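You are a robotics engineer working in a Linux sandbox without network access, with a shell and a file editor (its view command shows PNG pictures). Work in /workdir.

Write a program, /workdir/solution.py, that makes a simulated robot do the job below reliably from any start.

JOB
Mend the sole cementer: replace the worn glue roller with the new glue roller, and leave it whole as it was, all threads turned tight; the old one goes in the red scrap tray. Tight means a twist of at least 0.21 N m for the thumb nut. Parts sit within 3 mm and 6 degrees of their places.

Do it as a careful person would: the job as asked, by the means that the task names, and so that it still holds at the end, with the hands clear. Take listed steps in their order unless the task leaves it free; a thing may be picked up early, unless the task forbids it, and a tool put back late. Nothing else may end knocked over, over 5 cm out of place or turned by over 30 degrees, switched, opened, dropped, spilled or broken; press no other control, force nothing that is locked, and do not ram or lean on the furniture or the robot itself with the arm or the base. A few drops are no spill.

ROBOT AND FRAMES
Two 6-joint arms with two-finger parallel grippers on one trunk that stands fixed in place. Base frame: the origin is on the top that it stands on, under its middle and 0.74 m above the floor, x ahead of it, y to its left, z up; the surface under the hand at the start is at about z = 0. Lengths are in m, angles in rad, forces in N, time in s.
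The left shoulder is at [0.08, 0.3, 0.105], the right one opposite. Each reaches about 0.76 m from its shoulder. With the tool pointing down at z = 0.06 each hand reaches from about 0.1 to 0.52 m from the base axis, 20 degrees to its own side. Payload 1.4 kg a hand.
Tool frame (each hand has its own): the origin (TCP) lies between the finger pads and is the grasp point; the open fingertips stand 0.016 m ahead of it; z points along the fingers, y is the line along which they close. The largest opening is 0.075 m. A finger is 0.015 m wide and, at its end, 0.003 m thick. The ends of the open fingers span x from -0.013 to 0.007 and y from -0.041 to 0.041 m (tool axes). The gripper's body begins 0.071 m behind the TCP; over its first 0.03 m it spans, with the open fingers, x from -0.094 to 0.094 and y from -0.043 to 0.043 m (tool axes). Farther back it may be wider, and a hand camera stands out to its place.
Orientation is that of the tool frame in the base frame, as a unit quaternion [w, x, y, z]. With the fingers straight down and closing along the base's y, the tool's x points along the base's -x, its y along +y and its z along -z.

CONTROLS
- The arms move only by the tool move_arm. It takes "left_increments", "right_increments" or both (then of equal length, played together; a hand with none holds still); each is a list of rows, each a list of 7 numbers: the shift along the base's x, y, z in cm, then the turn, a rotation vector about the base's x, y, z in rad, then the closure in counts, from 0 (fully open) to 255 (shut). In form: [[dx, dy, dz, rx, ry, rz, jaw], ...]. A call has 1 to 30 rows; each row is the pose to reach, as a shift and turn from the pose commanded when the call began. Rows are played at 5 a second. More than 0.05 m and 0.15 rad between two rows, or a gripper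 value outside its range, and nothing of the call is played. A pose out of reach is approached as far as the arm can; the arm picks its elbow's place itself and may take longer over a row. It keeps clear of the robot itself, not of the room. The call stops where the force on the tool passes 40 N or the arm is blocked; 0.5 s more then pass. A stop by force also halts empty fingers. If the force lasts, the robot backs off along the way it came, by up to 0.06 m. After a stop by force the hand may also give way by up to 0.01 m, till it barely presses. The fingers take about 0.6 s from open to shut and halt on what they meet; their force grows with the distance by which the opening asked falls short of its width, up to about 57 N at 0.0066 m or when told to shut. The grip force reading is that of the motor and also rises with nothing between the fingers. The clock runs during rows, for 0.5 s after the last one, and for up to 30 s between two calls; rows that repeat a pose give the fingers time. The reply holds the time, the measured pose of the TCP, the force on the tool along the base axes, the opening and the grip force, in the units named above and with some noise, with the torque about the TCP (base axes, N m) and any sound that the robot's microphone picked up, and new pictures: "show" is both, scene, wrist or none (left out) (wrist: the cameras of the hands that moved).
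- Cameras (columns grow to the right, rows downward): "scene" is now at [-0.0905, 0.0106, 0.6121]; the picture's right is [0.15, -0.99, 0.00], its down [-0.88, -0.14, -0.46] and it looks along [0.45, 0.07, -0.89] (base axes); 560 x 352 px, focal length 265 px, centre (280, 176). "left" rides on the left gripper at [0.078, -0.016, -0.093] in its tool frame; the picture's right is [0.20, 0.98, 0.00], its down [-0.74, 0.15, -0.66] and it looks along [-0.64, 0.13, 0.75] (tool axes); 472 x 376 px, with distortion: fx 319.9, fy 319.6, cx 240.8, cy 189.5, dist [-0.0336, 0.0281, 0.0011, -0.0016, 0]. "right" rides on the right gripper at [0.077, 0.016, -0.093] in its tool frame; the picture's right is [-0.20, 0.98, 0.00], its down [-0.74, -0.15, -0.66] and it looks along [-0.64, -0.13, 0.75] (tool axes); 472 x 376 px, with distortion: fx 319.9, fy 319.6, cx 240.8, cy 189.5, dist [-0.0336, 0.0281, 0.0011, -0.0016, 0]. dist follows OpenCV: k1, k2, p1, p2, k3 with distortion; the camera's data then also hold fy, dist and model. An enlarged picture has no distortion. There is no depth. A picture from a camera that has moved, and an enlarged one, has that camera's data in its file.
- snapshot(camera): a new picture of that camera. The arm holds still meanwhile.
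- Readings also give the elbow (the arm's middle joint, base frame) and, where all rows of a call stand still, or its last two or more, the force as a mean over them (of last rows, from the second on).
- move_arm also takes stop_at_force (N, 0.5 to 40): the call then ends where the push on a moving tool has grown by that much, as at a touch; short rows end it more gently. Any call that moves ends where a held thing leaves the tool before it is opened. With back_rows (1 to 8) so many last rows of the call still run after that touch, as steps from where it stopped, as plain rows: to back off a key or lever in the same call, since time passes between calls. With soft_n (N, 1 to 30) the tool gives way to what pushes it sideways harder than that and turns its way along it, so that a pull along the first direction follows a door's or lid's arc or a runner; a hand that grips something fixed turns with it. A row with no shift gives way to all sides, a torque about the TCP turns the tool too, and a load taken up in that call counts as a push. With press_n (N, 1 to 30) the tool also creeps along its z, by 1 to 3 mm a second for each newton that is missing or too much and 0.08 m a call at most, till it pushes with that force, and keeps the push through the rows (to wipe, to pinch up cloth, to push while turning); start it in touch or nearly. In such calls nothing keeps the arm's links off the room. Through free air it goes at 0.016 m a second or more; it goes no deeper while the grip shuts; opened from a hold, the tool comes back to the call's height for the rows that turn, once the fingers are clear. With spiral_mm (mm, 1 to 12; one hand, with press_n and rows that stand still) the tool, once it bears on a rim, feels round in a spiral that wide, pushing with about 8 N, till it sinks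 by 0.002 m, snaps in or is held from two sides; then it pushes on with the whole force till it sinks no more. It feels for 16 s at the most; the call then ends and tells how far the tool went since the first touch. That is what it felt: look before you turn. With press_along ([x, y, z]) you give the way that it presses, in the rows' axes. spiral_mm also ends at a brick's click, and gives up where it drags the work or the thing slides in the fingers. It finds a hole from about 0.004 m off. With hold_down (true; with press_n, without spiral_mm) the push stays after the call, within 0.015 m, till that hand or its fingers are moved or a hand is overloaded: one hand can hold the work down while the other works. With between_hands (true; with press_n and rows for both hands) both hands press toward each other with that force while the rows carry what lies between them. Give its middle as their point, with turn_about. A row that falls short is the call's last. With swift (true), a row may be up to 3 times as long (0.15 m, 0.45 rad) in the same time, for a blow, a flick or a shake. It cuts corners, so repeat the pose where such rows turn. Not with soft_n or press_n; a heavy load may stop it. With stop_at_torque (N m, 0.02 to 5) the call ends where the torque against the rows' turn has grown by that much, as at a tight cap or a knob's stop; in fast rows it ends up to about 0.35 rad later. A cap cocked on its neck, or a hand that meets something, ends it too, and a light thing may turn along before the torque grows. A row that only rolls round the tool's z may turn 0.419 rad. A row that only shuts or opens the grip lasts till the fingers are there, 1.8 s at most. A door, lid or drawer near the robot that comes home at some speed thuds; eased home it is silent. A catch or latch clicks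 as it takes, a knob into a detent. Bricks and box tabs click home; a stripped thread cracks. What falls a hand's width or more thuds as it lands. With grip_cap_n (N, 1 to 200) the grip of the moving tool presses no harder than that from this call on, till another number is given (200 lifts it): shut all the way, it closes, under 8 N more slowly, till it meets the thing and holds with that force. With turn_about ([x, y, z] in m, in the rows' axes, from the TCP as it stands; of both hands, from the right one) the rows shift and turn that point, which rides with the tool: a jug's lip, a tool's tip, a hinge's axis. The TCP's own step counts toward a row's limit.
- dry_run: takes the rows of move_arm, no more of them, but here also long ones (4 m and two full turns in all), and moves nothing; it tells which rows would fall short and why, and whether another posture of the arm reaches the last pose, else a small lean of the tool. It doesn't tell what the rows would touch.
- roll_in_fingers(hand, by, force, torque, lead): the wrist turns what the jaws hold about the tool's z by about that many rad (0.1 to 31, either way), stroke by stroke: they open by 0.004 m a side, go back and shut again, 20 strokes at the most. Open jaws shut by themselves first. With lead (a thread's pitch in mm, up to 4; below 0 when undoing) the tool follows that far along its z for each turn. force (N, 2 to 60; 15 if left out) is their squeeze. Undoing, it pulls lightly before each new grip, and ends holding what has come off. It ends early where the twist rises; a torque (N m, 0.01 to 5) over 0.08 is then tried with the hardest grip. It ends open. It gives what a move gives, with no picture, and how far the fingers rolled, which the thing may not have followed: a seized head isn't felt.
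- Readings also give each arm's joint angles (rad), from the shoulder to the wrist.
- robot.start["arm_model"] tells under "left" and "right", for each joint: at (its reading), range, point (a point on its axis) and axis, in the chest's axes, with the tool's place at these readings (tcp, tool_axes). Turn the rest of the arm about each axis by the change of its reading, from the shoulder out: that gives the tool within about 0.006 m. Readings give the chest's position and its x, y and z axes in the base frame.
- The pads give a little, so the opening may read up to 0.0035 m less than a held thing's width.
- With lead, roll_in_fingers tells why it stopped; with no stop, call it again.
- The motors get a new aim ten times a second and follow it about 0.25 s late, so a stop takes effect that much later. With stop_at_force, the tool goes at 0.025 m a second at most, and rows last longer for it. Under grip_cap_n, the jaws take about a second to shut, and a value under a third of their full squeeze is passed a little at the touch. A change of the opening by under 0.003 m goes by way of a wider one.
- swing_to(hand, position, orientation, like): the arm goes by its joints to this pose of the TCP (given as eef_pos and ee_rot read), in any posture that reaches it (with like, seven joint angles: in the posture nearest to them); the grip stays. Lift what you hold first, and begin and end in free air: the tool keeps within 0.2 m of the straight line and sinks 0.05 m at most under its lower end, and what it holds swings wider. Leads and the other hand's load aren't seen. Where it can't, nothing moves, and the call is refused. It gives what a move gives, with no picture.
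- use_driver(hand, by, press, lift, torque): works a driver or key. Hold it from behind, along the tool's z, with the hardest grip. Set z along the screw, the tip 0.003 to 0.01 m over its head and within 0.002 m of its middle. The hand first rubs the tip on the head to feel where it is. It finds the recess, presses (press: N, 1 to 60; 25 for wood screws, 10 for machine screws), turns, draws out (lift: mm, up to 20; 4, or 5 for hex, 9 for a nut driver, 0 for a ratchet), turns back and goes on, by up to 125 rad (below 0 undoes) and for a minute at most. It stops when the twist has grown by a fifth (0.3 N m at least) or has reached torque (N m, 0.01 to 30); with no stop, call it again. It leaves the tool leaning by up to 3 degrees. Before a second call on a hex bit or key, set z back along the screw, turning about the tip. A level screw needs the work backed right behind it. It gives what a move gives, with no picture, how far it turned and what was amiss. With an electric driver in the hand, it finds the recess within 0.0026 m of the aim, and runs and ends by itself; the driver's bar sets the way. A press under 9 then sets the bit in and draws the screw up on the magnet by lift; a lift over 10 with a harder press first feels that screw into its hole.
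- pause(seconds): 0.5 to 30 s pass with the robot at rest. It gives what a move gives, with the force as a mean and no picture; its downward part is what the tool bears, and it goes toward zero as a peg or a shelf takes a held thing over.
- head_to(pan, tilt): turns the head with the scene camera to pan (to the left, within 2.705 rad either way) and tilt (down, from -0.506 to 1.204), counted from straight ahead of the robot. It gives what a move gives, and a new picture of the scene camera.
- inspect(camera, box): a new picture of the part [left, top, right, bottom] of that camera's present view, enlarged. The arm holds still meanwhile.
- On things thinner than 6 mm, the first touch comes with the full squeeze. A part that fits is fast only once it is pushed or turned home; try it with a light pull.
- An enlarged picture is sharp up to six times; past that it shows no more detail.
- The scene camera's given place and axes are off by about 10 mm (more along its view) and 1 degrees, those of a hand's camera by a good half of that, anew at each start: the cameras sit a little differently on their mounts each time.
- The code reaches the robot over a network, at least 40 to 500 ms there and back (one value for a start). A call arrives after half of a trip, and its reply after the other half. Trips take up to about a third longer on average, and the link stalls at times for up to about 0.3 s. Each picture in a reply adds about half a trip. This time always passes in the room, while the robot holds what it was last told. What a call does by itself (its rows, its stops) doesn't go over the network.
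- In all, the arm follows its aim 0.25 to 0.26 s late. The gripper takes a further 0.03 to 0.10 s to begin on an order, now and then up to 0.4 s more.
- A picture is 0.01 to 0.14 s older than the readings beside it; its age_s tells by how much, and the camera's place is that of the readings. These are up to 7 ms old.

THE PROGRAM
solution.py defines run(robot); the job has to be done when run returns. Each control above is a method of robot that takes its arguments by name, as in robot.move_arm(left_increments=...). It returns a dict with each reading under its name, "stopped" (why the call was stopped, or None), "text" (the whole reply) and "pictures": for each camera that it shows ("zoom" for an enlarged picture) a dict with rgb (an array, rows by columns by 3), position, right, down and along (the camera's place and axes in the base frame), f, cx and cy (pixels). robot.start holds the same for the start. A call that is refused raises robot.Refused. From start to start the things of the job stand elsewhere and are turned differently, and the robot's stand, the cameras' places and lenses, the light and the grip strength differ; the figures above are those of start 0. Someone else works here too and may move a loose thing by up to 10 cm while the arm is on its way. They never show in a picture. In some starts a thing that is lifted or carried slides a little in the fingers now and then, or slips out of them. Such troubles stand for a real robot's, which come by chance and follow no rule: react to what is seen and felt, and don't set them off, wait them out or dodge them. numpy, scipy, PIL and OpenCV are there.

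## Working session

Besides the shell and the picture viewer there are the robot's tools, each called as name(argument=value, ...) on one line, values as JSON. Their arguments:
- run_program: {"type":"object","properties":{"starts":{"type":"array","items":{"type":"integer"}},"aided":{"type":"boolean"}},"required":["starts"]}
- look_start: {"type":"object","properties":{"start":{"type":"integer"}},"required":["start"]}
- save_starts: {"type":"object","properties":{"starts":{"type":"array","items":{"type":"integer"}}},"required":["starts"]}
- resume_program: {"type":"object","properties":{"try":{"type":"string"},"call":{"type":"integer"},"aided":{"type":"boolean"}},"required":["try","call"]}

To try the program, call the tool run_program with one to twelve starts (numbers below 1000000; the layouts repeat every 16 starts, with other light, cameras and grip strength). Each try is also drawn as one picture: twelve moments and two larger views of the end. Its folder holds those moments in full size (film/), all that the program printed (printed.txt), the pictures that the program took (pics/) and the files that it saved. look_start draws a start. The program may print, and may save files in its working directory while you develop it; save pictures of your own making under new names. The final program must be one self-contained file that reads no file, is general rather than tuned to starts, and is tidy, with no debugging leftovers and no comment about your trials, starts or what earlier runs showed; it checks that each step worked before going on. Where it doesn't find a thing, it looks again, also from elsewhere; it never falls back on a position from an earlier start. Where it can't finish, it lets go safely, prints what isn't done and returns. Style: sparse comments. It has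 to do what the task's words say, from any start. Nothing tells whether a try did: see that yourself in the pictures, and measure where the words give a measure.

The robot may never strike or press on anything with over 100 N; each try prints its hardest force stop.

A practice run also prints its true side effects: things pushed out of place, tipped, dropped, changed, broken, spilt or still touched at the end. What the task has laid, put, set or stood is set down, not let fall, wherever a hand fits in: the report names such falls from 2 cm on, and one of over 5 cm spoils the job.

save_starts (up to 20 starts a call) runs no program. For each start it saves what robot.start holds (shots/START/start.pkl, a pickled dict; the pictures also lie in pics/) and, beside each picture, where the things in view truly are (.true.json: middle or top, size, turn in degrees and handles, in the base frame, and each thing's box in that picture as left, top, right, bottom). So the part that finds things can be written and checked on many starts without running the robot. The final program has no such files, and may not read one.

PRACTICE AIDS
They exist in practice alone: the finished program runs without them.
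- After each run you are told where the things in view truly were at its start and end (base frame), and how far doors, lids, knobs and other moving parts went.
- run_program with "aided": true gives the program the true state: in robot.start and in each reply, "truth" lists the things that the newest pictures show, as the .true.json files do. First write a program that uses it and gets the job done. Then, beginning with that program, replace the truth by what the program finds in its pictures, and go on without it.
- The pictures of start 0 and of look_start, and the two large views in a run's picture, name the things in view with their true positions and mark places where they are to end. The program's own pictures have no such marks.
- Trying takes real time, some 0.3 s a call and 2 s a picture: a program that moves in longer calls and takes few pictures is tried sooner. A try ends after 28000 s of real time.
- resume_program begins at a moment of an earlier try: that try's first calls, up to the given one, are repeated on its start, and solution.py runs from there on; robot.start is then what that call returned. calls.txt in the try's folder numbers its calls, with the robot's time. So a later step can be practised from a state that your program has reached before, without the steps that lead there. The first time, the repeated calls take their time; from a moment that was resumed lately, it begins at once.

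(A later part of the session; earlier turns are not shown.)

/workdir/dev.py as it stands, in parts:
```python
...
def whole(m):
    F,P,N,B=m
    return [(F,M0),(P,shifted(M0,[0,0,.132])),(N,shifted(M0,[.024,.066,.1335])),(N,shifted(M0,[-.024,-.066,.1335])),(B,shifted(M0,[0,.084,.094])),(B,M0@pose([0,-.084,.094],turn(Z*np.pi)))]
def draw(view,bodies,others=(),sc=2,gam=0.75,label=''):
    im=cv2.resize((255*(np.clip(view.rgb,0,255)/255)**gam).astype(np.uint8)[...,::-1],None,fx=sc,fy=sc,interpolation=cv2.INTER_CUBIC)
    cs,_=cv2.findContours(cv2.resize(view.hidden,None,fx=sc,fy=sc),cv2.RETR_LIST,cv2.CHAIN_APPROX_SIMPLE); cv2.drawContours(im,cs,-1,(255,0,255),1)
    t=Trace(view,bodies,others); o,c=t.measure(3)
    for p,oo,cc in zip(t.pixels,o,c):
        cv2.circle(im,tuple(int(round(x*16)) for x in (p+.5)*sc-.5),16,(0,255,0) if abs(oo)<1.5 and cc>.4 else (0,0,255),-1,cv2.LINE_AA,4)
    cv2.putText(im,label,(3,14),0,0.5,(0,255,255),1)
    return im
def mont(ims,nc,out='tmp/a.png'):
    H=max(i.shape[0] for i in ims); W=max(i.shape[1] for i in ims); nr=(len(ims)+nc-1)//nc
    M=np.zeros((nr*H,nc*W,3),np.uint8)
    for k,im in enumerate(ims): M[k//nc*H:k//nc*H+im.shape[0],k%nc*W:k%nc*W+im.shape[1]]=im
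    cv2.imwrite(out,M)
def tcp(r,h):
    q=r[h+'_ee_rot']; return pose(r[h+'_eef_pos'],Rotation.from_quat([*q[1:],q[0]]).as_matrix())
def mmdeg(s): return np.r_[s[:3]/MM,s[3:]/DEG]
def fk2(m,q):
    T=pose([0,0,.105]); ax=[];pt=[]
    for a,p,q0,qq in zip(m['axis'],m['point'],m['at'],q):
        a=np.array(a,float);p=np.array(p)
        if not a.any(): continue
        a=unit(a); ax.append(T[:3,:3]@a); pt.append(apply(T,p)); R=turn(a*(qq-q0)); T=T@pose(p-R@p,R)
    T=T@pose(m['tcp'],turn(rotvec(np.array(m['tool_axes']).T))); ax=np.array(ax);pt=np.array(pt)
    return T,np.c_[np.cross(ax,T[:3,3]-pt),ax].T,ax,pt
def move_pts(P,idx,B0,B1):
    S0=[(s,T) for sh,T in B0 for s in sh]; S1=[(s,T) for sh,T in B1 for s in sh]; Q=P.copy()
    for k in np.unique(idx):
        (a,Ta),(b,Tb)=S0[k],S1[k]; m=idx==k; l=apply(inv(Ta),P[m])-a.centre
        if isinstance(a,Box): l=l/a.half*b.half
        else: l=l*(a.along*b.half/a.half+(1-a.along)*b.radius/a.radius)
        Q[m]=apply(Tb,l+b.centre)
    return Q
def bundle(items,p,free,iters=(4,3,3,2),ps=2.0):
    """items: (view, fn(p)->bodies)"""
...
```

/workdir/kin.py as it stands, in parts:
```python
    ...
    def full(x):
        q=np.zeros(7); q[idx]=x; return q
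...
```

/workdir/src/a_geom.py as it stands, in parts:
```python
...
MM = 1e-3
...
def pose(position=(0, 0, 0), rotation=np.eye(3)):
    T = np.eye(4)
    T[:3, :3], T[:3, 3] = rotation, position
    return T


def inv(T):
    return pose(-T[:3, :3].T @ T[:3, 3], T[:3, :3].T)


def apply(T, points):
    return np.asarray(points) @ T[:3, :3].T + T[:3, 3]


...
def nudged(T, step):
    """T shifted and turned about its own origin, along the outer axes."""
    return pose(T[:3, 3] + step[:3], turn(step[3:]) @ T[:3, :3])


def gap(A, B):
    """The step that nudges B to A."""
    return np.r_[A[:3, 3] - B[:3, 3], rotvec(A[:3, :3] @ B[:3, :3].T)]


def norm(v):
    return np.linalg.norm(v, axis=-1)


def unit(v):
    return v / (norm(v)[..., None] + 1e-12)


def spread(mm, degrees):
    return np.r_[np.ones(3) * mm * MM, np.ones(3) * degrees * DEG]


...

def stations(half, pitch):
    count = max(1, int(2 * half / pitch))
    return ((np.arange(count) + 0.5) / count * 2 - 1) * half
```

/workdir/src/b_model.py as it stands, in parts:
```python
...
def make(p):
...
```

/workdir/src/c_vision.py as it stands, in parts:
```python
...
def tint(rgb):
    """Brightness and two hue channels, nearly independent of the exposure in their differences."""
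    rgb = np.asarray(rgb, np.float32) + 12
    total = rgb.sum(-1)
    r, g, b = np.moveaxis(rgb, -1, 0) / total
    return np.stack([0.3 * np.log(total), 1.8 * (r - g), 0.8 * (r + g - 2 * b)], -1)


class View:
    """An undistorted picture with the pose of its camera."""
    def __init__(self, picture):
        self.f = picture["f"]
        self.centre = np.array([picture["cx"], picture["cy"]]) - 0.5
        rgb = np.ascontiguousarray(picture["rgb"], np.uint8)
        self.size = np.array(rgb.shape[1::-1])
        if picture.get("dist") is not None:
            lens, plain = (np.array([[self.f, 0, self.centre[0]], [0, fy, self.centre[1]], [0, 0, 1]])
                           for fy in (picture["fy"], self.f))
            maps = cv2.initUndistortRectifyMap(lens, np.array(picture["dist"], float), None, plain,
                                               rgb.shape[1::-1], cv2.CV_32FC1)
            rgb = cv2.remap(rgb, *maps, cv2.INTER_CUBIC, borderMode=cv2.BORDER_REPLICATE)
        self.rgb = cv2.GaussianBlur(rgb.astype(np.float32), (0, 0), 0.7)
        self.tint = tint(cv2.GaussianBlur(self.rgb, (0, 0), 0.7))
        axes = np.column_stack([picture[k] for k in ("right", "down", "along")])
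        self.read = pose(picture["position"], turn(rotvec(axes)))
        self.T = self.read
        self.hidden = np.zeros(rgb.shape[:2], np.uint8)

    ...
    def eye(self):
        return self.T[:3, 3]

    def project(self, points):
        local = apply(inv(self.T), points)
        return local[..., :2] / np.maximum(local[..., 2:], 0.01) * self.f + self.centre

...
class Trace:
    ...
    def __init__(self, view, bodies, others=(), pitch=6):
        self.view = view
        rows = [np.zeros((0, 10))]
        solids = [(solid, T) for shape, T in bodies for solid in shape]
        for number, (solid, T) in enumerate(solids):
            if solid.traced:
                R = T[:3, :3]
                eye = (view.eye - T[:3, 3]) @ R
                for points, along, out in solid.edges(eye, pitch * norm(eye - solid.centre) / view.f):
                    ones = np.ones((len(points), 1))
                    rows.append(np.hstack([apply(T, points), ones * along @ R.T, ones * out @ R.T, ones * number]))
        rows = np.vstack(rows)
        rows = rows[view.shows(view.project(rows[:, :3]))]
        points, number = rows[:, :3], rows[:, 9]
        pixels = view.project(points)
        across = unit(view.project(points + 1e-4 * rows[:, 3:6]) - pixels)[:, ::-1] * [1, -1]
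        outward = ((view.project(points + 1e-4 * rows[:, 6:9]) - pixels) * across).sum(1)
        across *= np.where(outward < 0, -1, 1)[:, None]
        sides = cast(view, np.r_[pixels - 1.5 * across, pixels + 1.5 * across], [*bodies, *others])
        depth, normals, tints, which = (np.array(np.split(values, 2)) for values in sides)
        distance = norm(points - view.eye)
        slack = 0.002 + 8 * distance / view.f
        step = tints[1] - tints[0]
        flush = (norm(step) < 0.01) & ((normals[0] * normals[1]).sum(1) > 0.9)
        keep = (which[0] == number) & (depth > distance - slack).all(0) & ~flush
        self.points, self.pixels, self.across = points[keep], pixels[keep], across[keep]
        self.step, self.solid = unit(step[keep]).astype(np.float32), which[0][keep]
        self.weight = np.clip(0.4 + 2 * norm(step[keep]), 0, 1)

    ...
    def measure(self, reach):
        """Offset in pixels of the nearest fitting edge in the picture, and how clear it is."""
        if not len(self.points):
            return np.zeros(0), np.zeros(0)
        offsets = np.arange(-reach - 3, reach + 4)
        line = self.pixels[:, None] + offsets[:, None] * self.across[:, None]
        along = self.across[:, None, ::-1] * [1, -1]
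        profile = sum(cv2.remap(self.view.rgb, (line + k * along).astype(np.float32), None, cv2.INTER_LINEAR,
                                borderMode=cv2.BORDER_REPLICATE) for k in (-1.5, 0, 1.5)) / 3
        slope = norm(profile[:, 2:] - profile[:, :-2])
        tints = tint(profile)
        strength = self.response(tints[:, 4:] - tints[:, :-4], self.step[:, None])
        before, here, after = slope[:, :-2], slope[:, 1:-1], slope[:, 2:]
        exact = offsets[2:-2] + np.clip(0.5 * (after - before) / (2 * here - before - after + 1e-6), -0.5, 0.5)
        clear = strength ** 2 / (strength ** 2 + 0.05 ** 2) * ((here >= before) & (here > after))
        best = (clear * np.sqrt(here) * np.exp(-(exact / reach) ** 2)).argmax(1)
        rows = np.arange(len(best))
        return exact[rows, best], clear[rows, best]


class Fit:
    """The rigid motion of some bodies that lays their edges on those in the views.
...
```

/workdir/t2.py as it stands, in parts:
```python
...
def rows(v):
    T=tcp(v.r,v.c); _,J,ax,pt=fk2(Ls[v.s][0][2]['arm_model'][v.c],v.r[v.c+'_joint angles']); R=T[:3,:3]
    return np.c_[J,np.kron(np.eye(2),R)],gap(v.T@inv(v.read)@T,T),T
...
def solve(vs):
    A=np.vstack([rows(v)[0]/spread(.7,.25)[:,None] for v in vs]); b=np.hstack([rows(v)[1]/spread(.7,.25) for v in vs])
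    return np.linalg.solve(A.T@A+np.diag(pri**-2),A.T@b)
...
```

```bash
cd /workdir; cat >> dev.py <<'E'
def q6(r,h): return np.delete(np.array(r[h+'_joint angles'],float),2)
def ik2(m,T,q):
    q=q.copy()
    for _ in range(12):
        T0,J,_,_=fk2(m,np.insert(q,2,0)); q+=np.linalg.solve(J,gap(T,T0))
    return q
E
cat > t3.py <<'E'
from dev import *
for s in (6,11):
  L=pickle.load(open(f'runs/005_start{s}/log.pkl','rb'))
  for h in ('left',):
    m=L[0][2]['arm_model'][h]; C=tcp(L[0][2],h); qp=q6(L[0][2],h); print(s,h,mmdeg(gap(C,pose([.4,.295,.12],np.diag([-1.,1,-1])))))
    for i,(n,k,r) in enumerate(L):
        if h+'_increments' in k:
            row=np.array(k[h+'_increments'][-1]); C=nudged(C,np.r_[row[:3]/100,row[3:6]])
            q=ik2(m,tcp(r,h),q6(r,h)); qc=ik2(m,C,q); J=fk2(m,np.insert(q,2,0))[1]
            print(i,'dq',(q-qp)/DEG,'lag',(qc-q)/DEG,'tau',J.T@np.r_[r[h+'_contact_force'],r[h+'_ft_torque']], 'q-qread %.2f'%abs((q-q6(r,h))/DEG).max()); qp=q
E
python3 t3.py
```

```text
6 left [-92.3    0.9   -4.7   -0.34   0.11   0.11]
3 dq [  2.54 -15.19  -2.69   8.29  -0.33  -6.96] lag [ 0.1  -0.27 -0.92  0.76 -0.34 -0.41] tau [-0.16 -0.19 -0.57 -0.28  0.13  0.04] q-qread 0.06
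4 dq [ 41.63 -13.15   4.17   3.36 -13.1  -36.98] lag [ 0.09 -0.15  0.33  0.4  -0.76 -0.62] tau [-0.15 -0.11 -0.22 -0.13  0.16 -0.04] q-qread 0.09
5 dq [11.82 10.1   2.21  1.72 12.52  9.17] lag [0.1  0.78 0.11 0.64 0.43 0.17] tau [-0.29 -0.22 -0.14  0.14  0.26 -0.06] q-qread 0.12
6 dq [ 6.01 10.22 -8.23  0.03  0.88  6.64] lag [ 0.26  0.92 -1.21  0.91  0.67  0.36] tau [-0.22  0.07  0.49  0.28  0.1  -0.01] q-qread 0.06
7 dq [-0.61 -3.19 -4.49 -4.45 -5.39 -0.04] lag [-0.43 -0.46 -0.61 -0.38 -0.61 -0.15] tau [ 0.18  0.41  0.62  0.16 -0.09  0.05] q-qread 0.09
8 dq [ -2.24 -14.63  11.45   2.46   7.13  36.45] lag [ 0.11 -0.18  0.16  0.56  0.87  0.78] tau [ 0.24 -0.12 -0.49 -0.27 -0.25  0.04] q-qread 0.05
9 dq [ 8.5  12.21 -7.22  0.75  5.82 39.57] lag [ 0.37  0.44 -0.77  0.78  0.67  0.38] tau [-0.09  0.13  0.41  0.21  0.03 -0.04] q-qread 0.04
10 dq [ -25.71    1.4    -1.77    1.28  -20.62 -121.95] lag [ -4.61   2.88  -3.04   5.22  -1.74 -18.63] tau [ 0.29  0.25  0.96  0.57 -0.18  0.13] q-qread 0.11
11 dq [ 0.01  1.11 -0.28  0.08 -0.71 -3.22] lag [ -2.79  15.31 -16.25  16.6   -3.55 -49.04] tau [-0.06  0.31  1.06  0.59  0.06  0.12] q-qread 0.13
12 dq [  1.35 -17.35   9.31  -1.18  -0.83  31.87] lag [ -4.16  11.24  -7.94   8.44 -10.53 -49.75] tau [-0.21 -0.25 -0.44 -0.05  0.24 -0.08] q-qread 0.17
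13 dq [-1.98  0.82  0.2  -0.3  -0.19 -1.72] lag [ -3.93  12.25  -9.55   9.17 -10.39 -49.97] tau [ 0.31  0.05 -0.09 -0.12 -0.32  0.06] q-qread 0.05
14 dq [ 4.57 -2.77  0.88 -0.05  0.54  4.93] lag [ -4.86  11.39  -7.68   8.35 -10.81 -50.86] tau [-0.2  -0.09 -0.62 -0.32  0.15 -0.08] q-qread 0.10
15 dq [-2.    1.17 -0.    0.05 -0.14 -1.97] lag [ -4.76  12.02  -9.01   8.74 -10.75 -50.98] tau [ 0.24  0.07  0.22  0.17 -0.24  0.1 ] q-qread 0.20
16 dq [-2.41 -0.52  0.01  0.43 -0.25 -2.46] lag [ -4.6   11.55  -8.29   9.65 -10.55 -51.03] tau [ 0.22 -0.05 -0.31 -0.19 -0.24  0.06] q-qread 0.06
17 dq [ 4.24  1.68 -0.38 -1.68  0.3   4.09] lag [ -4.46  11.93  -9.45   8.71 -10.72 -50.26] tau [-0.36  0.26  0.6   0.2   0.36 -0.03] q-qread 0.06
18 dq [-1.77 -0.49 -0.08  0.31 -0.07 -1.64] lag [ -4.81  11.35  -8.57   9.68 -10.74 -50.97] tau [ 0.23  0.08 -0.24 -0.32 -0.26  0.01] q-qread 0.05
19 dq [-0.13 -1.26  3.82 -2.17 -0.02 -0.09] lag [ -4.69  11.6   -8.04   8.52 -10.72 -50.88] tau [ 0.26 -0.13 -0.49 -0.18 -0.32  0.07] q-qread 0.08
20 dq [ 0.    0.6  -3.31  2.13  0.01  0.08] lag [ -4.69  12.02  -9.07   9.72 -10.73 -50.95] tau [ 0.24  0.14  0.67  0.33 -0.15  0.05] q-qread 0.05
21 dq [ 0.04 -0.01 -0.02  0.04 -0.01 -0.13] lag [ -4.72  12.02  -9.05   9.67 -10.72 -50.82] tau [ 0.11  0.1   0.25  0.11 -0.08  0.  ] q-qread 0.19
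22 dq [ 0.05 -0.    0.   -0.01  0.01  0.05] lag [ -4.77  12.03  -9.05   9.69 -10.73 -50.87] tau [ 0.18  0.04  0.21  0.12 -0.13  0.02] q-qread 0.14
23 dq [-51.39  13.95  -7.47  -1.08  11.2   25.94] lag [  3.85   4.62  -5.24   2.65 -12.69 -37.63] tau [ 0.26  0.33  1.38  0.74 -0.26  0.06] q-qread 0.14
11 left [-94.3    1.5    0.3   -0.34   0.57   0.34]
3 dq [  2.38 -15.32  -1.71   6.94  -0.71  -7.16] lag [ 0.26  0.   -0.95  0.52 -0.21 -0.39] tau [-0.14  0.21  0.34  0.01  0.08  0.04] q-qread 0.06
4 dq [ 41.84 -13.07   4.79   2.66 -12.96 -36.89] lag [-0.07  0.14 -0.15  0.58 -0.6  -0.92] tau [ 0.02  0.12  0.21 -0.03  0.01  0.05] q-qread 0.10
5 dq [11.59 10.56  0.97  2.49 13.1   8.44] lag [0.18 0.69 0.29 0.55 0.18 0.59] tau [-0.14 -0.32 -0.24  0.17  0.14 -0.02] q-qread 0.12
6 dq [ 6.25  9.99 -7.53  0.02  0.28  7.53] lag [ 0.33  0.76 -1.09  0.47  0.53  0.61] tau [-0.04  0.21  0.44  0.12 -0.   -0.03] q-qread 0.07
7 dq [-0.65 -3.29 -4.79 -4.72 -5.52  0.05] lag [-0.31 -0.62 -0.11 -0.97 -0.44 -0.08] tau [-0.05  0.09  0.2   0.13  0.06 -0.  ] q-qread 0.11
8 dq [ -1.58 -14.3   11.5    2.35   8.35  36.73] lag [-0.19 -0.49  0.69  0.22  0.23  0.47] tau [ 0.22 -0.11 -0.17 -0.09 -0.15 -0.04] q-qread 0.09
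9 dq [ 8.1  11.67 -6.67  0.54  4.49 38.81] lag [ 0.11  0.14 -0.34  0.36  0.66  0.51] tau [-0.13  0.28  0.68  0.25  0.17 -0.09] q-qread 0.11
10 dq [ -26.44    2.01   -2.14    1.96  -20.76 -121.29] lag [ -4.4    2.85  -3.14   4.87  -1.39 -18.98] tau [-0.2   0.1   0.53  0.41  0.15  0.11] q-qread 0.18
11 dq [ 0.37  0.95 -0.49  0.25 -0.32 -2.66] lag [ -2.74  15.01 -16.1   15.66  -3.39 -50.59] tau [-0.22  0.16  0.03 -0.08  0.11  0.05] q-qread 0.09
12 dq [  2.14 -17.84  10.04  -3.03  -0.5   31.15] lag [ -4.18  11.48  -8.58   8.87  -9.88 -50.9 ] tau [-0.27 -0.28 -0.74 -0.24  0.21 -0.12] q-qread 0.10
13 dq [-2.25  1.16  0.12 -0.16 -0.24 -1.87] lag [ -3.7   12.13 -10.1    9.44  -9.71 -50.97] tau [ 0.02  0.2   0.31  0.13 -0.    0.05] q-qread 0.07
14 dq [ 4.31 -2.8   0.82  0.11  0.78  3.96] lag [ -4.34  11.35  -8.2    8.51 -10.31 -50.89] tau [-0.16 -0.28 -0.65 -0.17  0.18 -0.12] q-qread 0.14
15 dq [-1.88  0.97  0.13 -0.2  -0.1  -1.56] lag [ -4.38  12.16  -9.65   9.12 -10.32 -51.42] tau [ 0.21  0.21  0.65  0.36 -0.19  0.09] q-qread 0.10
16 dq [-2.48 -0.54 -0.03  0.61 -0.3  -2.53] lag [ -4.13  11.68  -8.88   9.82 -10.11 -51.35] tau [-0.01  0.06 -0.33 -0.37  0.06 -0.06] q-qread 0.05
17 dq [ 4.31  2.04 -0.58 -1.49  0.27  4.2 ] lag [ -4.11  11.76  -9.87   8.77 -10.17 -50.79] tau [-0.34  0.43  1.49  0.77  0.42 -0.05] q-qread 0.17
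18 dq [-1.81 -0.59  0.05  0.49  0.06 -1.48] lag [ -4.4   11.24  -9.1    9.51 -10.35 -51.61] tau [ 0.25  0.09 -0.1  -0.17 -0.28  0.08] q-qread 0.11
19 dq [-0.08 -1.36  3.55 -2.05 -0.02 -0.09] lag [ -4.32  11.58  -8.3    8.24 -10.32 -51.52] tau [ 0.07 -0.14 -0.81 -0.44 -0.13  0.03] q-qread 0.07
20 dq [ 0.12  0.46 -3.11  2.04  0.02  0.11] lag [ -4.44  12.14  -9.54   9.53 -10.35 -51.63] tau [-0.01  0.16  0.69  0.38  0.04  0.08] q-qread 0.13
21 dq [ 0.11  0.   -0.02  0.02  0.01 -0.05] lag [ -4.55  12.14  -9.51   9.51 -10.36 -51.58] tau [ 0.08  0.14  0.7   0.37 -0.02  0.03] q-qread 0.08
22 dq [-0.28  0.26 -0.16  0.29 -0.17 -0.15] lag [ -4.27  11.88  -9.36   9.22 -10.18 -51.43] tau [0.06 0.17 0.79 0.38 0.   0.03] q-qread 0.07
23 dq [-50.9   13.83  -7.86  -0.71  11.33  27.2 ] lag [  4.44   4.63  -5.42   2.53 -12.2  -38.73] tau [ 0.22  0.42  1.56  0.85 -0.22  0.05] q-qread 0.12
```

save_starts(starts=[1000,1001,1002,1003,1004,1005,1006,1007,1008,1009,1010,1011,1012,1013,1014,1015,1016,1017,1018,1019])

```text
shots/1000: start.pkl, pics/000_scene.true.json, pics/000_right.true.json, pics/000_left.true.json
shots/1001: start.pkl, pics/000_scene.true.json, pics/000_right.true.json, pics/000_left.true.json
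shots/1002: start.pkl, pics/000_scene.true.json, pics/000_right.true.json, pics/000_left.true.json
shots/1003: start.pkl, pics/000_scene.true.json, pics/000_right.true.json, pics/000_left.true.json
shots/1004: start.pkl, pics/000_scene.true.json, pics/000_right.true.json, pics/000_left.true.json
shots/1005: start.pkl, pics/000_scene.true.json, pics/000_right.true.json, pics/000_left.true.json
shots/1006: start.pkl, pics/000_scene.true.json, pics/000_right.true.json, pics/000_left.true.json
shots/1007: start.pkl, pics/000_scene.true.json, pics/000_right.true.json, pics/000_left.true.json
shots/1008: start.pkl, pics/000_scene.true.json, pics/000_right.true.json, pics/000_left.true.json
shots/1009: start.pkl, pics/000_scene.true.json, pics/000_right.true.json, pics/000_left.true.json
shots/1010: start.pkl, pics/000_scene.true.json, pics/000_right.true.json, pics/000_left.true.json
shots/1011: start.pkl, pics/000_scene.true.json, pics/000_right.true.json, pics/000_left.true.json
shots/1012: start.pkl, pics/000_scene.true.json, pics/000_right.true.json, pics/000_left.true.json
shots/1013: start.pkl, pics/000_scene.true.json, pics/000_right.true.json, pics/000_left.true.json
shots/1014: start.pkl, pics/000_scene.true.json, pics/000_right.true.json, pics/000_left.true.json
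shots/1015: start.pkl, pics/000_scene.true.json, pics/000_right.true.json, pics/000_left.true.json
shots/1016: start.pkl, pics/000_scene.true.json, pics/000_right.true.json, pics/000_left.true.json
shots/1017: start.pkl, pics/000_scene.true.json, pics/000_right.true.json, pics/000_left.true.json
shots/1018: start.pkl, pics/000_scene.true.json, pics/000_right.true.json, pics/000_left.true.json
shots/1019: start.pkl, pics/000_scene.true.json, pics/000_right.true.json, pics/000_left.true.json
```

save_starts(starts=[1020,1021,1022,1023,1024,1025,1026,1027,1028,1029,1030,1031,1032,1033,1034,1035,1036,1037,1038,1039])

```text
shots/1020: start.pkl, pics/000_scene.true.json, pics/000_right.true.json, pics/000_left.true.json
shots/1021: start.pkl, pics/000_scene.true.json, pics/000_right.true.json, pics/000_left.true.json
shots/1022: start.pkl, pics/000_scene.true.json, pics/000_right.true.json, pics/000_left.true.json
shots/1023: start.pkl, pics/000_scene.true.json, pics/000_right.true.json, pics/000_left.true.json
shots/1024: start.pkl, pics/000_scene.true.json, pics/000_right.true.json, pics/000_left.true.json
shots/1025: start.pkl, pics/000_scene.true.json, pics/000_right.true.json, pics/000_left.true.json
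shots/1026: start.pkl, pics/000_scene.true.json, pics/000_right.true.json, pics/000_left.true.json
shots/1027: start.pkl, pics/000_scene.true.json, pics/000_right.true.json, pics/000_left.true.json
shots/1028: start.pkl, pics/000_scene.true.json, pics/000_right.true.json, pics/000_left.true.json
shots/1029: start.pkl, pics/000_scene.true.json, pics/000_right.true.json, pics/000_left.true.json
shots/1030: start.pkl, pics/000_scene.true.json, pics/000_right.true.json, pics/000_left.true.json
shots/1031: start.pkl, pics/000_scene.true.json, pics/000_right.true.json, pics/000_left.true.json
shots/1032: start.pkl, pics/000_scene.true.json, pics/000_right.true.json, pics/000_left.true.json
shots/1033: start.pkl, pics/000_scene.true.json, pics/000_right.true.json, pics/000_left.true.json
shots/1034: start.pkl, pics/000_scene.true.json, pics/000_right.true.json, pics/000_left.true.json
shots/1035: start.pkl, pics/000_scene.true.json, pics/000_right.true.json, pics/000_left.true.json
shots/1036: start.pkl, pics/000_scene.true.json, pics/000_right.true.json, pics/000_left.true.json
shots/1037: start.pkl, pics/000_scene.true.json, pics/000_right.true.json, pics/000_left.true.json
shots/1038: start.pkl, pics/000_scene.true.json, pics/000_right.true.json, pics/000_left.true.json
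shots/1039: start.pkl, pics/000_scene.true.json, pics/000_right.true.json, pics/000_left.true.json
```

save_starts(starts=[1040,1041,1042,1043,1044,1045,1046,1047,1048,1049,1050,1051,1052,1053,1054,1055,1056,1057,1058,1059])

```text
shots/1040: start.pkl, pics/000_scene.true.json, pics/000_right.true.json, pics/000_left.true.json
shots/1041: start.pkl, pics/000_scene.true.json, pics/000_right.true.json, pics/000_left.true.json
shots/1042: start.pkl, pics/000_scene.true.json, pics/000_right.true.json, pics/000_left.true.json
shots/1043: start.pkl, pics/000_scene.true.json, pics/000_right.true.json, pics/000_left.true.json
shots/1044: start.pkl, pics/000_scene.true.json, pics/000_right.true.json, pics/000_left.true.json
shots/1045: start.pkl, pics/000_scene.true.json, pics/000_right.true.json, pics/000_left.true.json
shots/1046: start.pkl, pics/000_scene.true.json, pics/000_right.true.json, pics/000_left.true.json
shots/1047: start.pkl, pics/000_scene.true.json, pics/000_right.true.json, pics/000_left.true.json
shots/1048: start.pkl, pics/000_scene.true.json, pics/000_right.true.json, pics/000_left.true.json
shots/1049: start.pkl, pics/000_scene.true.json, pics/000_right.true.json, pics/000_left.true.json
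shots/1050: start.pkl, pics/000_scene.true.json, pics/000_right.true.json, pics/000_left.true.json
shots/1051: start.pkl, pics/000_scene.true.json, pics/000_right.true.json, pics/000_left.true.json
shots/1052: start.pkl, pics/000_scene.true.json, pics/000_right.true.json, pics/000_left.true.json
shots/1053: start.pkl, pics/000_scene.true.json, pics/000_right.true.json, pics/000_left.true.json
shots/1054: start.pkl, pics/000_scene.true.json, pics/000_right.true.json, pics/000_left.true.json
shots/1055: start.pkl, pics/000_scene.true.json, pics/000_right.true.json, pics/000_left.true.json
shots/1056: start.pkl, pics/000_scene.true.json, pics/000_right.true.json, pics/000_left.true.json
shots/1057: start.pkl, pics/000_scene.true.json, pics/000_right.true.json, pics/000_left.true.json
shots/1058: start.pkl, pics/000_scene.true.json, pics/000_right.true.json, pics/000_left.true.json
shots/1059: start.pkl, pics/000_scene.true.json, pics/000_right.true.json, pics/000_left.true.json
```

```bash
cd /workdir; cat > t4.py <<'E'
from dev import *
ims=[]
for s in (0,6,11,13,1001,1002):
    st=pickle.load(open(f'shots/{s}/start.pkl','rb'))
    for h in ('left','right'):
        v=View(st['pictures'][h]); T=tcp(st,h)
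        if s in(0,6): print(np.round(inv(T)@v.read,4).tolist())
        im=cv2.resize((255*(v.rgb/255)**.7).astype(np.uint8)[100:260,70:400,::-1],None,fx=1.7,fy=1.7,interpolation=cv2.INTER_CUBIC)
        for p in v.project(apply(T,[(0,.0375,.016),(0,-.0375,.016),(0,.0375,0),(0,-.0375,0)])): cv2.circle(im,tuple(int(x) for x in (p-[70,100]+.5)*1.7),2,(0,255,0),-1)
        ims.append(im)
mont(ims,3)
E
python3 t4.py
```

```text
[[0.2017, -0.74, -0.6417, 0.0777], [0.9795, 0.1509, 0.1337, -0.0168], [-0.0021, -0.6555, 0.7552, -0.0928], [0.0, 0.0, 0.0, 1.0]]
[[-0.2058, -0.7395, -0.6409, 0.0776], [0.9786, -0.1549, -0.1355, 0.0158], [0.0009, -0.6551, 0.7555, -0.0934], [0.0, 0.0, 0.0, 1.0]]
[[0.2021, -0.7385, -0.6433, 0.0776], [0.9794, 0.1523, 0.1328, -0.0168], [-0.0002, -0.6568, 0.754, -0.0928], [0.0, 0.0, 0.0, 1.0]]
[[-0.2025, -0.7379, -0.6439, 0.0775], [0.9793, -0.1541, -0.1314, 0.0155], [-0.0022, -0.6571, 0.7538, -0.0935], [0.0, 0.0, 0.0, 1.0]]
```

View /workdir/tmp/a.png

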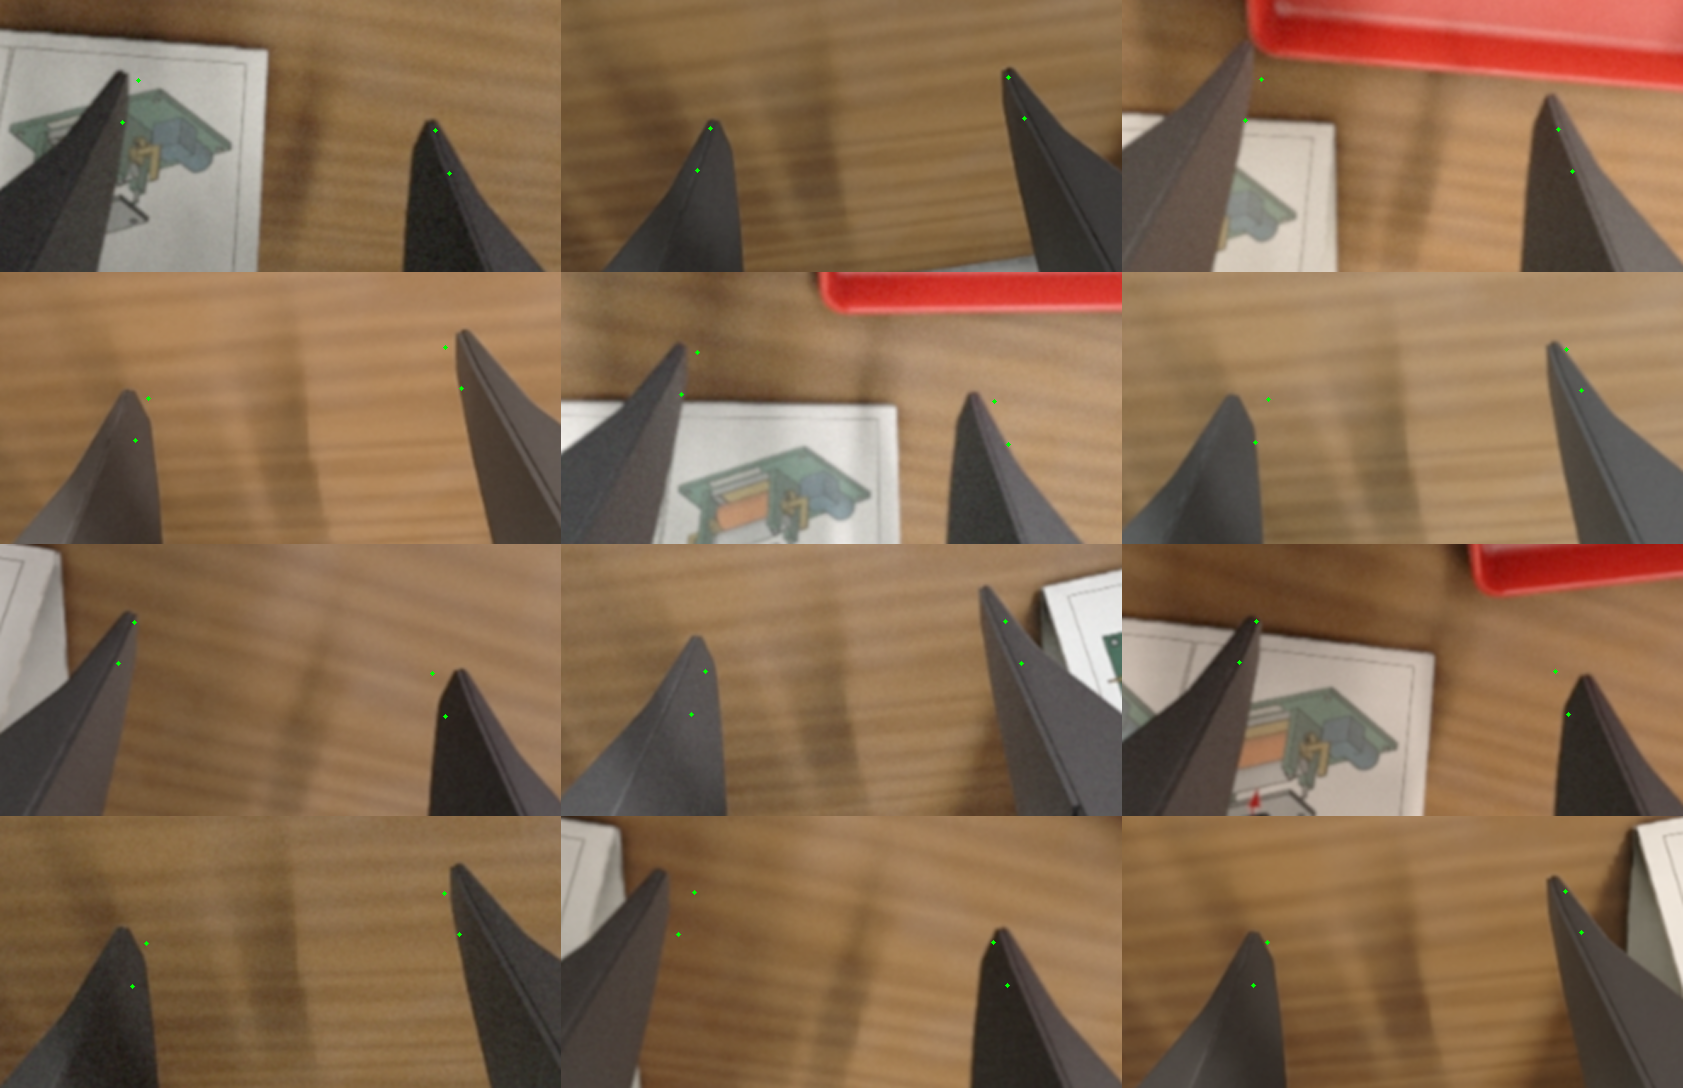

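```bash
cd /workdir; python3 - <<'E'
s=open('src/a_geom.py').read()
s=s.replace('''def stations(''','''class Outline:
    """A bare silhouette in mm, which hides nothing."""

    traced = True

    def __init__(self, colour, points):
        self.colour, self.points = colour, np.array(points) * MM
        self.centre = (self.points[0] + self.points[-1] + self.points[len(points) // 2]) / 3

    def hit(self, eye, rays):
        return np.full(len(rays), np.inf), rays

    def edges(self, eye, pitch):
        first = self.points[0]
        sense = np.sign(np.cross(self.points[1] - first, eye - first) @ (first - self.centre))
        for a, b in zip(self.points, self.points[1:]):
            line = np.outer(stations(norm(b - a) / 2, pitch / 2), unit(b - a))
            yield (a + b) / 2 + line, unit(b - a), sense * unit(np.cross(b - a, eye - a))


def stations(''')
open('src/a_geom.py','w').write(s)
s=open('src/c_vision.py').read()
s=s.replace('''        points, number = rows[:, :3], rows[:, 9]
''','''        points, number = rows[:, :3], rows[:, 9].astype(int)
''')
s=s.replace('''        step = tints[1] - tints[0]
''','''        step = tints[1] - tint([COLOURS[solid.colour] for solid, _ in solids])[number]
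        bare = np.array([isinstance(solid, Outline) for solid, _ in solids])[number]
''')
s=s.replace("keep = (which[0] == number) &","keep = (bare | (which[0] == number)) &").replace("which[0][keep]","number[keep]")
s=s.replace('''        self.rgb = cv2.GaussianBlur(rgb.astype(np.float32), (0, 0), 0.7)
''','''        self.rgb = 255 * cv2.GaussianBlur((rgb.astype(np.float32) / 255) ** GAMMA, (0, 0), 0.7) ** (1 / GAMMA)
''')
s=s.replace('''        slope = norm(profile[:, 2:] - profile[:, :-2])
''','''        light = 255 * (profile / 255) ** GAMMA
        slope = norm(light[:, 2:] - light[:, :-2])
''')
s=s.replace("clear * np.sqrt(here) *","clear * np.sqrt(strength) *")
open('src/c_vision.py','w').write(s)
s=open('src/a_geom.py').read()
s=s.replace("RNG =","GAMMA = 2.2\nRNG =")
open('src/a_geom.py','w').write(s)
s=open('dev.py').read()
s=s.replace("        if isinstance(a,Box): l=","""        if isinstance(a,Outline):
            l=l+a.centre; d=np.diff(a.points,axis=0); u=np.clip(((l[:,None]-a.points[:-1])*d).sum(-1)/(d*d).sum(-1),0,1)
            j=norm(a.points[:-1]+u[...,None]*d-l[:,None]).argmin(1); u=u[np.arange(len(j)),j][:,None]
            l=b.points[j]*(1-u)+b.points[j+1]*u-b.centre
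        elif isinstance(a,Box): l=""")
open('dev.py','w').write(s)
E
cat > t5.py <<'E'
import dev
from dev import *
fits=pickle.load(open('tmp/fits2.pkl','rb')); Ls={s:pickle.load(open(f'runs/005_start{s}/log.pkl','rb')) for s in (0,6,11,13)}
fn=lambda p: whole(make(p))
for G in (1.0,2.2):
    dev.GAMMA=G; V=[]
    for s,i,c,T,hid,m in fits:
        if 12<i<23: continue
        v=View(Ls[s][i][2]['pictures'][c]); v.T=T; v.hidden=hid; V.append(v)
    p=pickle.load(open('tmp/p.pkl','rb'))
    bundle([(v,fn) for v in V],p,[k for k in p],iters=(3,3,2))
E
python3 t5.py
cat > t6.py <<'E'
from dev import *
ZF=[14.5,10,4,-4,-20,-45]; ZO=[14.5,8,0,-8,-15,-28,-42]
def fing(p):
    g=p.setdefault
    far=[(g(f'f{i}',x),0,z) for i,(z,x) in enumerate(zip(ZF,[-1,-7,-13,-18,-28,-42]))]
    out=[(g(f'ox{i}',x),g(f'oy{i}',y),z) for i,(z,x,y) in enumerate(zip(ZO,[4,5,5,6,6,7,8],[1.5,2.2,3,3.5,4.5,9,14]))]
    return far[::-1]+[(g('tx',2),0,g('tz',16)),(g('tx2',2.5),g('ty2',1.2),g('tz',16))]+out
def bodies(p,w=75):
    return [([Outline('black',[(x,s*(y+w/2+p.setdefault('dw',0)),z) for x,y,z in fing(p)]) for s in (1,-1)],np.eye(4))]
if __name__=='__main__':
    p={}; bodies(p); V=[]
    for f in sorted(glob.glob('shots/*/start.pkl')):
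        st=pickle.load(open(f,'rb'))
        for h in ('left','right'):
            v=View(st['pictures'][h]); v.T=v.read=inv(tcp(st,h))@v.read; v.h=h; v.name=f.split('/')[1]+h; V.append(v)
    for rnd in range(2):
        for v in V[:40 if rnd==0 else None]:
            v.T=v.read; F=Fit([v],bodies(p),v.T,spread(4,.6)); v.T=inv(F.motion)@v.T; v.m=F.match
        G=[v for v in V if getattr(v,'m',0)>(.2,.6)[rnd]]; print(len(G),np.percentile([v.m for v in G],[0,10,50,100]))
        bundle([(v,bodies) for v in G],p,[k for k in p if k not in('dw',)],iters=(12,8,6,4,3) if rnd==0 else (3,3,2),ps=3)
        for h in ('left','right'):
            d=np.array([mmdeg(gap(v.T,v.read)) for v in G if v.h==h]); print(h,d.mean(0),d.std(0))
            d=np.array([mmdeg(gap(v.read@inv(v.T),np.eye(4))) for v in G if v.h==h]); print(' tcp',d.mean(0),d.std(0))
    pickle.dump(p,open('tmp/pf.pkl','wb'))
    V.sort(key=lambda v:v.m); mont([draw(v,bodies(p),sc=1.4,label=v.name+' %.2f'%v.m) for v in V[:3]+V[-3:]],3)
E
time python3 t6.py
```

```text
rms 0.331 rms 0.324 rms 0.249 
bz=11.9(0.1) pt=126.0(0.1) px=35.8(0.1) slot=11.8(0.1) pi=59.9(0.1) po=71.7(0.1) bx0=-59.7(0.1) bx1=134.9(0.1) by0=-104.8(0.1) by1=144.9(0.1) lx0=-57.1(0.1) lx1=-38.8(0.1) ly=50.2(0.1) mx0=15.5(0.1) mx1=55.9(0.2) my0=88.5(0.2) my1=135.8(0.1) mz=59.0(0.4) cx=111.2(0.2) cr=20.1(0.1) cy=113.2(0.1) cz=36.7(0.2) box0=-48.6(0.2) box1=124.0(0.2) boy0=-93.2(0.2) boy1=133.5(0.2) boz=14.9(0.2) hx=6.6(0.0) hy=24.6(0.1) n0=-2.6(0.1) n1=7.2(0.1) nr=14.7(0.0) tx=1.4(0.0) ty0=102.5(0.1) ty1=114.6(0.1)
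rms 0.390 rms 0.326 rms 0.246 
bz=11.8(0.2) pt=125.8(0.1) px=36.0(0.1) slot=11.6(0.1) pi=60.3(0.1) po=71.9(0.1) bx0=-59.9(0.1) bx1=135.0(0.1) by0=-104.9(0.1) by1=145.0(0.1) lx0=-57.1(0.1) lx1=-39.0(0.1) ly=50.1(0.1) mx0=15.4(0.1) mx1=55.9(0.2) my0=89.0(0.2) my1=135.9(0.1) mz=58.7(0.4) cx=111.3(0.2) cr=20.1(0.1) cy=113.3(0.1) cz=36.3(0.2) box0=-48.6(0.2) box1=124.3(0.2) boy0=-93.4(0.2) boy1=133.8(0.3) boz=14.4(0.2) hx=6.8(0.0) hy=24.8(0.1) n0=-2.9(0.1) n1=7.4(0.1) nr=14.8(0.0) tx=1.4(0.0) ty0=102.5(0.1) ty1=114.9(0.1)
40 [0.55 0.57 0.66 0.73]
rms 1.206 rms 0.510 rms 0.373 rms 0.314 rms 0.262 
f0=10.5(1.9) f1=-9.5(0.5) f2=-14.6(0.5) f3=-21.2(0.5) f4=-31.3(0.4) f5=-46.9(0.4) ox0=3.1(0.9) oy0=-1.5(1.6) ox1=4.5(0.5) oy1=2.2(0.2) ox2=4.6(0.5) oy2=3.6(0.2) ox3=5.7(0.5) oy3=4.3(0.2) ox4=6.0(0.5) oy4=5.2(0.2) ox5=9.0(0.5) oy5=6.8(0.2) ox6=10.3(0.5) oy6=11.7(0.3) tx=2.7(1.1) tz=14.0(1.0) tx2=2.3(1.4) ty2=1.2(2.7)
left [ 0.89  2.73 -4.75  1.2  -0.84  0.5 ] [5.42 2.67 5.69 0.44 0.53 0.4 ]
 tcp [ 0.65 -0.    5.52 -1.2   0.84 -0.5 ] [6.04 3.37 5.45 0.44 0.53 0.4 ]
right [ 1.04 -2.4  -5.14 -1.3  -0.89 -0.23] [5.35 3.15 5.59 0.51 0.49 0.37]
 tcp [ 0.54 -0.16  5.96  1.3   0.89  0.23] [5.83 3.8  5.22 0.51 0.49 0.37]
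152 [0.68 0.72 0.77 0.81]
rms 0.326 rms 0.269 rms 0.221 
f0=19.3(1.7) f1=-9.5(0.3) f2=-14.6(0.3) f3=-21.3(0.3) f4=-31.5(0.3) f5=-47.2(0.2) ox0=2.9(0.9) oy0=-3.5(2.1) ox1=3.8(0.3) oy1=2.3(0.1) ox2=4.2(0.3) oy2=3.5(0.1) ox3=5.3(0.3) oy3=4.3(0.1) ox4=5.3(0.3) oy4=5.2(0.1) ox5=8.5(0.3) oy5=6.7(0.1) ox6=9.7(0.3) oy6=11.5(0.2) tx=0.5(0.6) tz=13.2(0.5) tx2=1.2(0.5) ty2=2.3(0.6)
left [-0.67  2.92 -4.84  1.26 -0.89  0.39] [4.45 2.97 5.02 0.43 0.48 0.31]
 tcp [ 2.29 -0.25  5.67 -1.26  0.89 -0.39] [4.98 3.46 4.87 0.43 0.48 0.31]
right [-0.64 -3.21 -4.35 -1.13 -0.78 -0.22] [4.91 2.82 5.98 0.46 0.47 0.35]
 tcp [2.01 0.98 5.06 1.13 0.78 0.22] [5.4  3.5  5.81 0.46 0.47 0.35]
real	0m39.262s
user	0m57.232s
sys	0m1.884s
```

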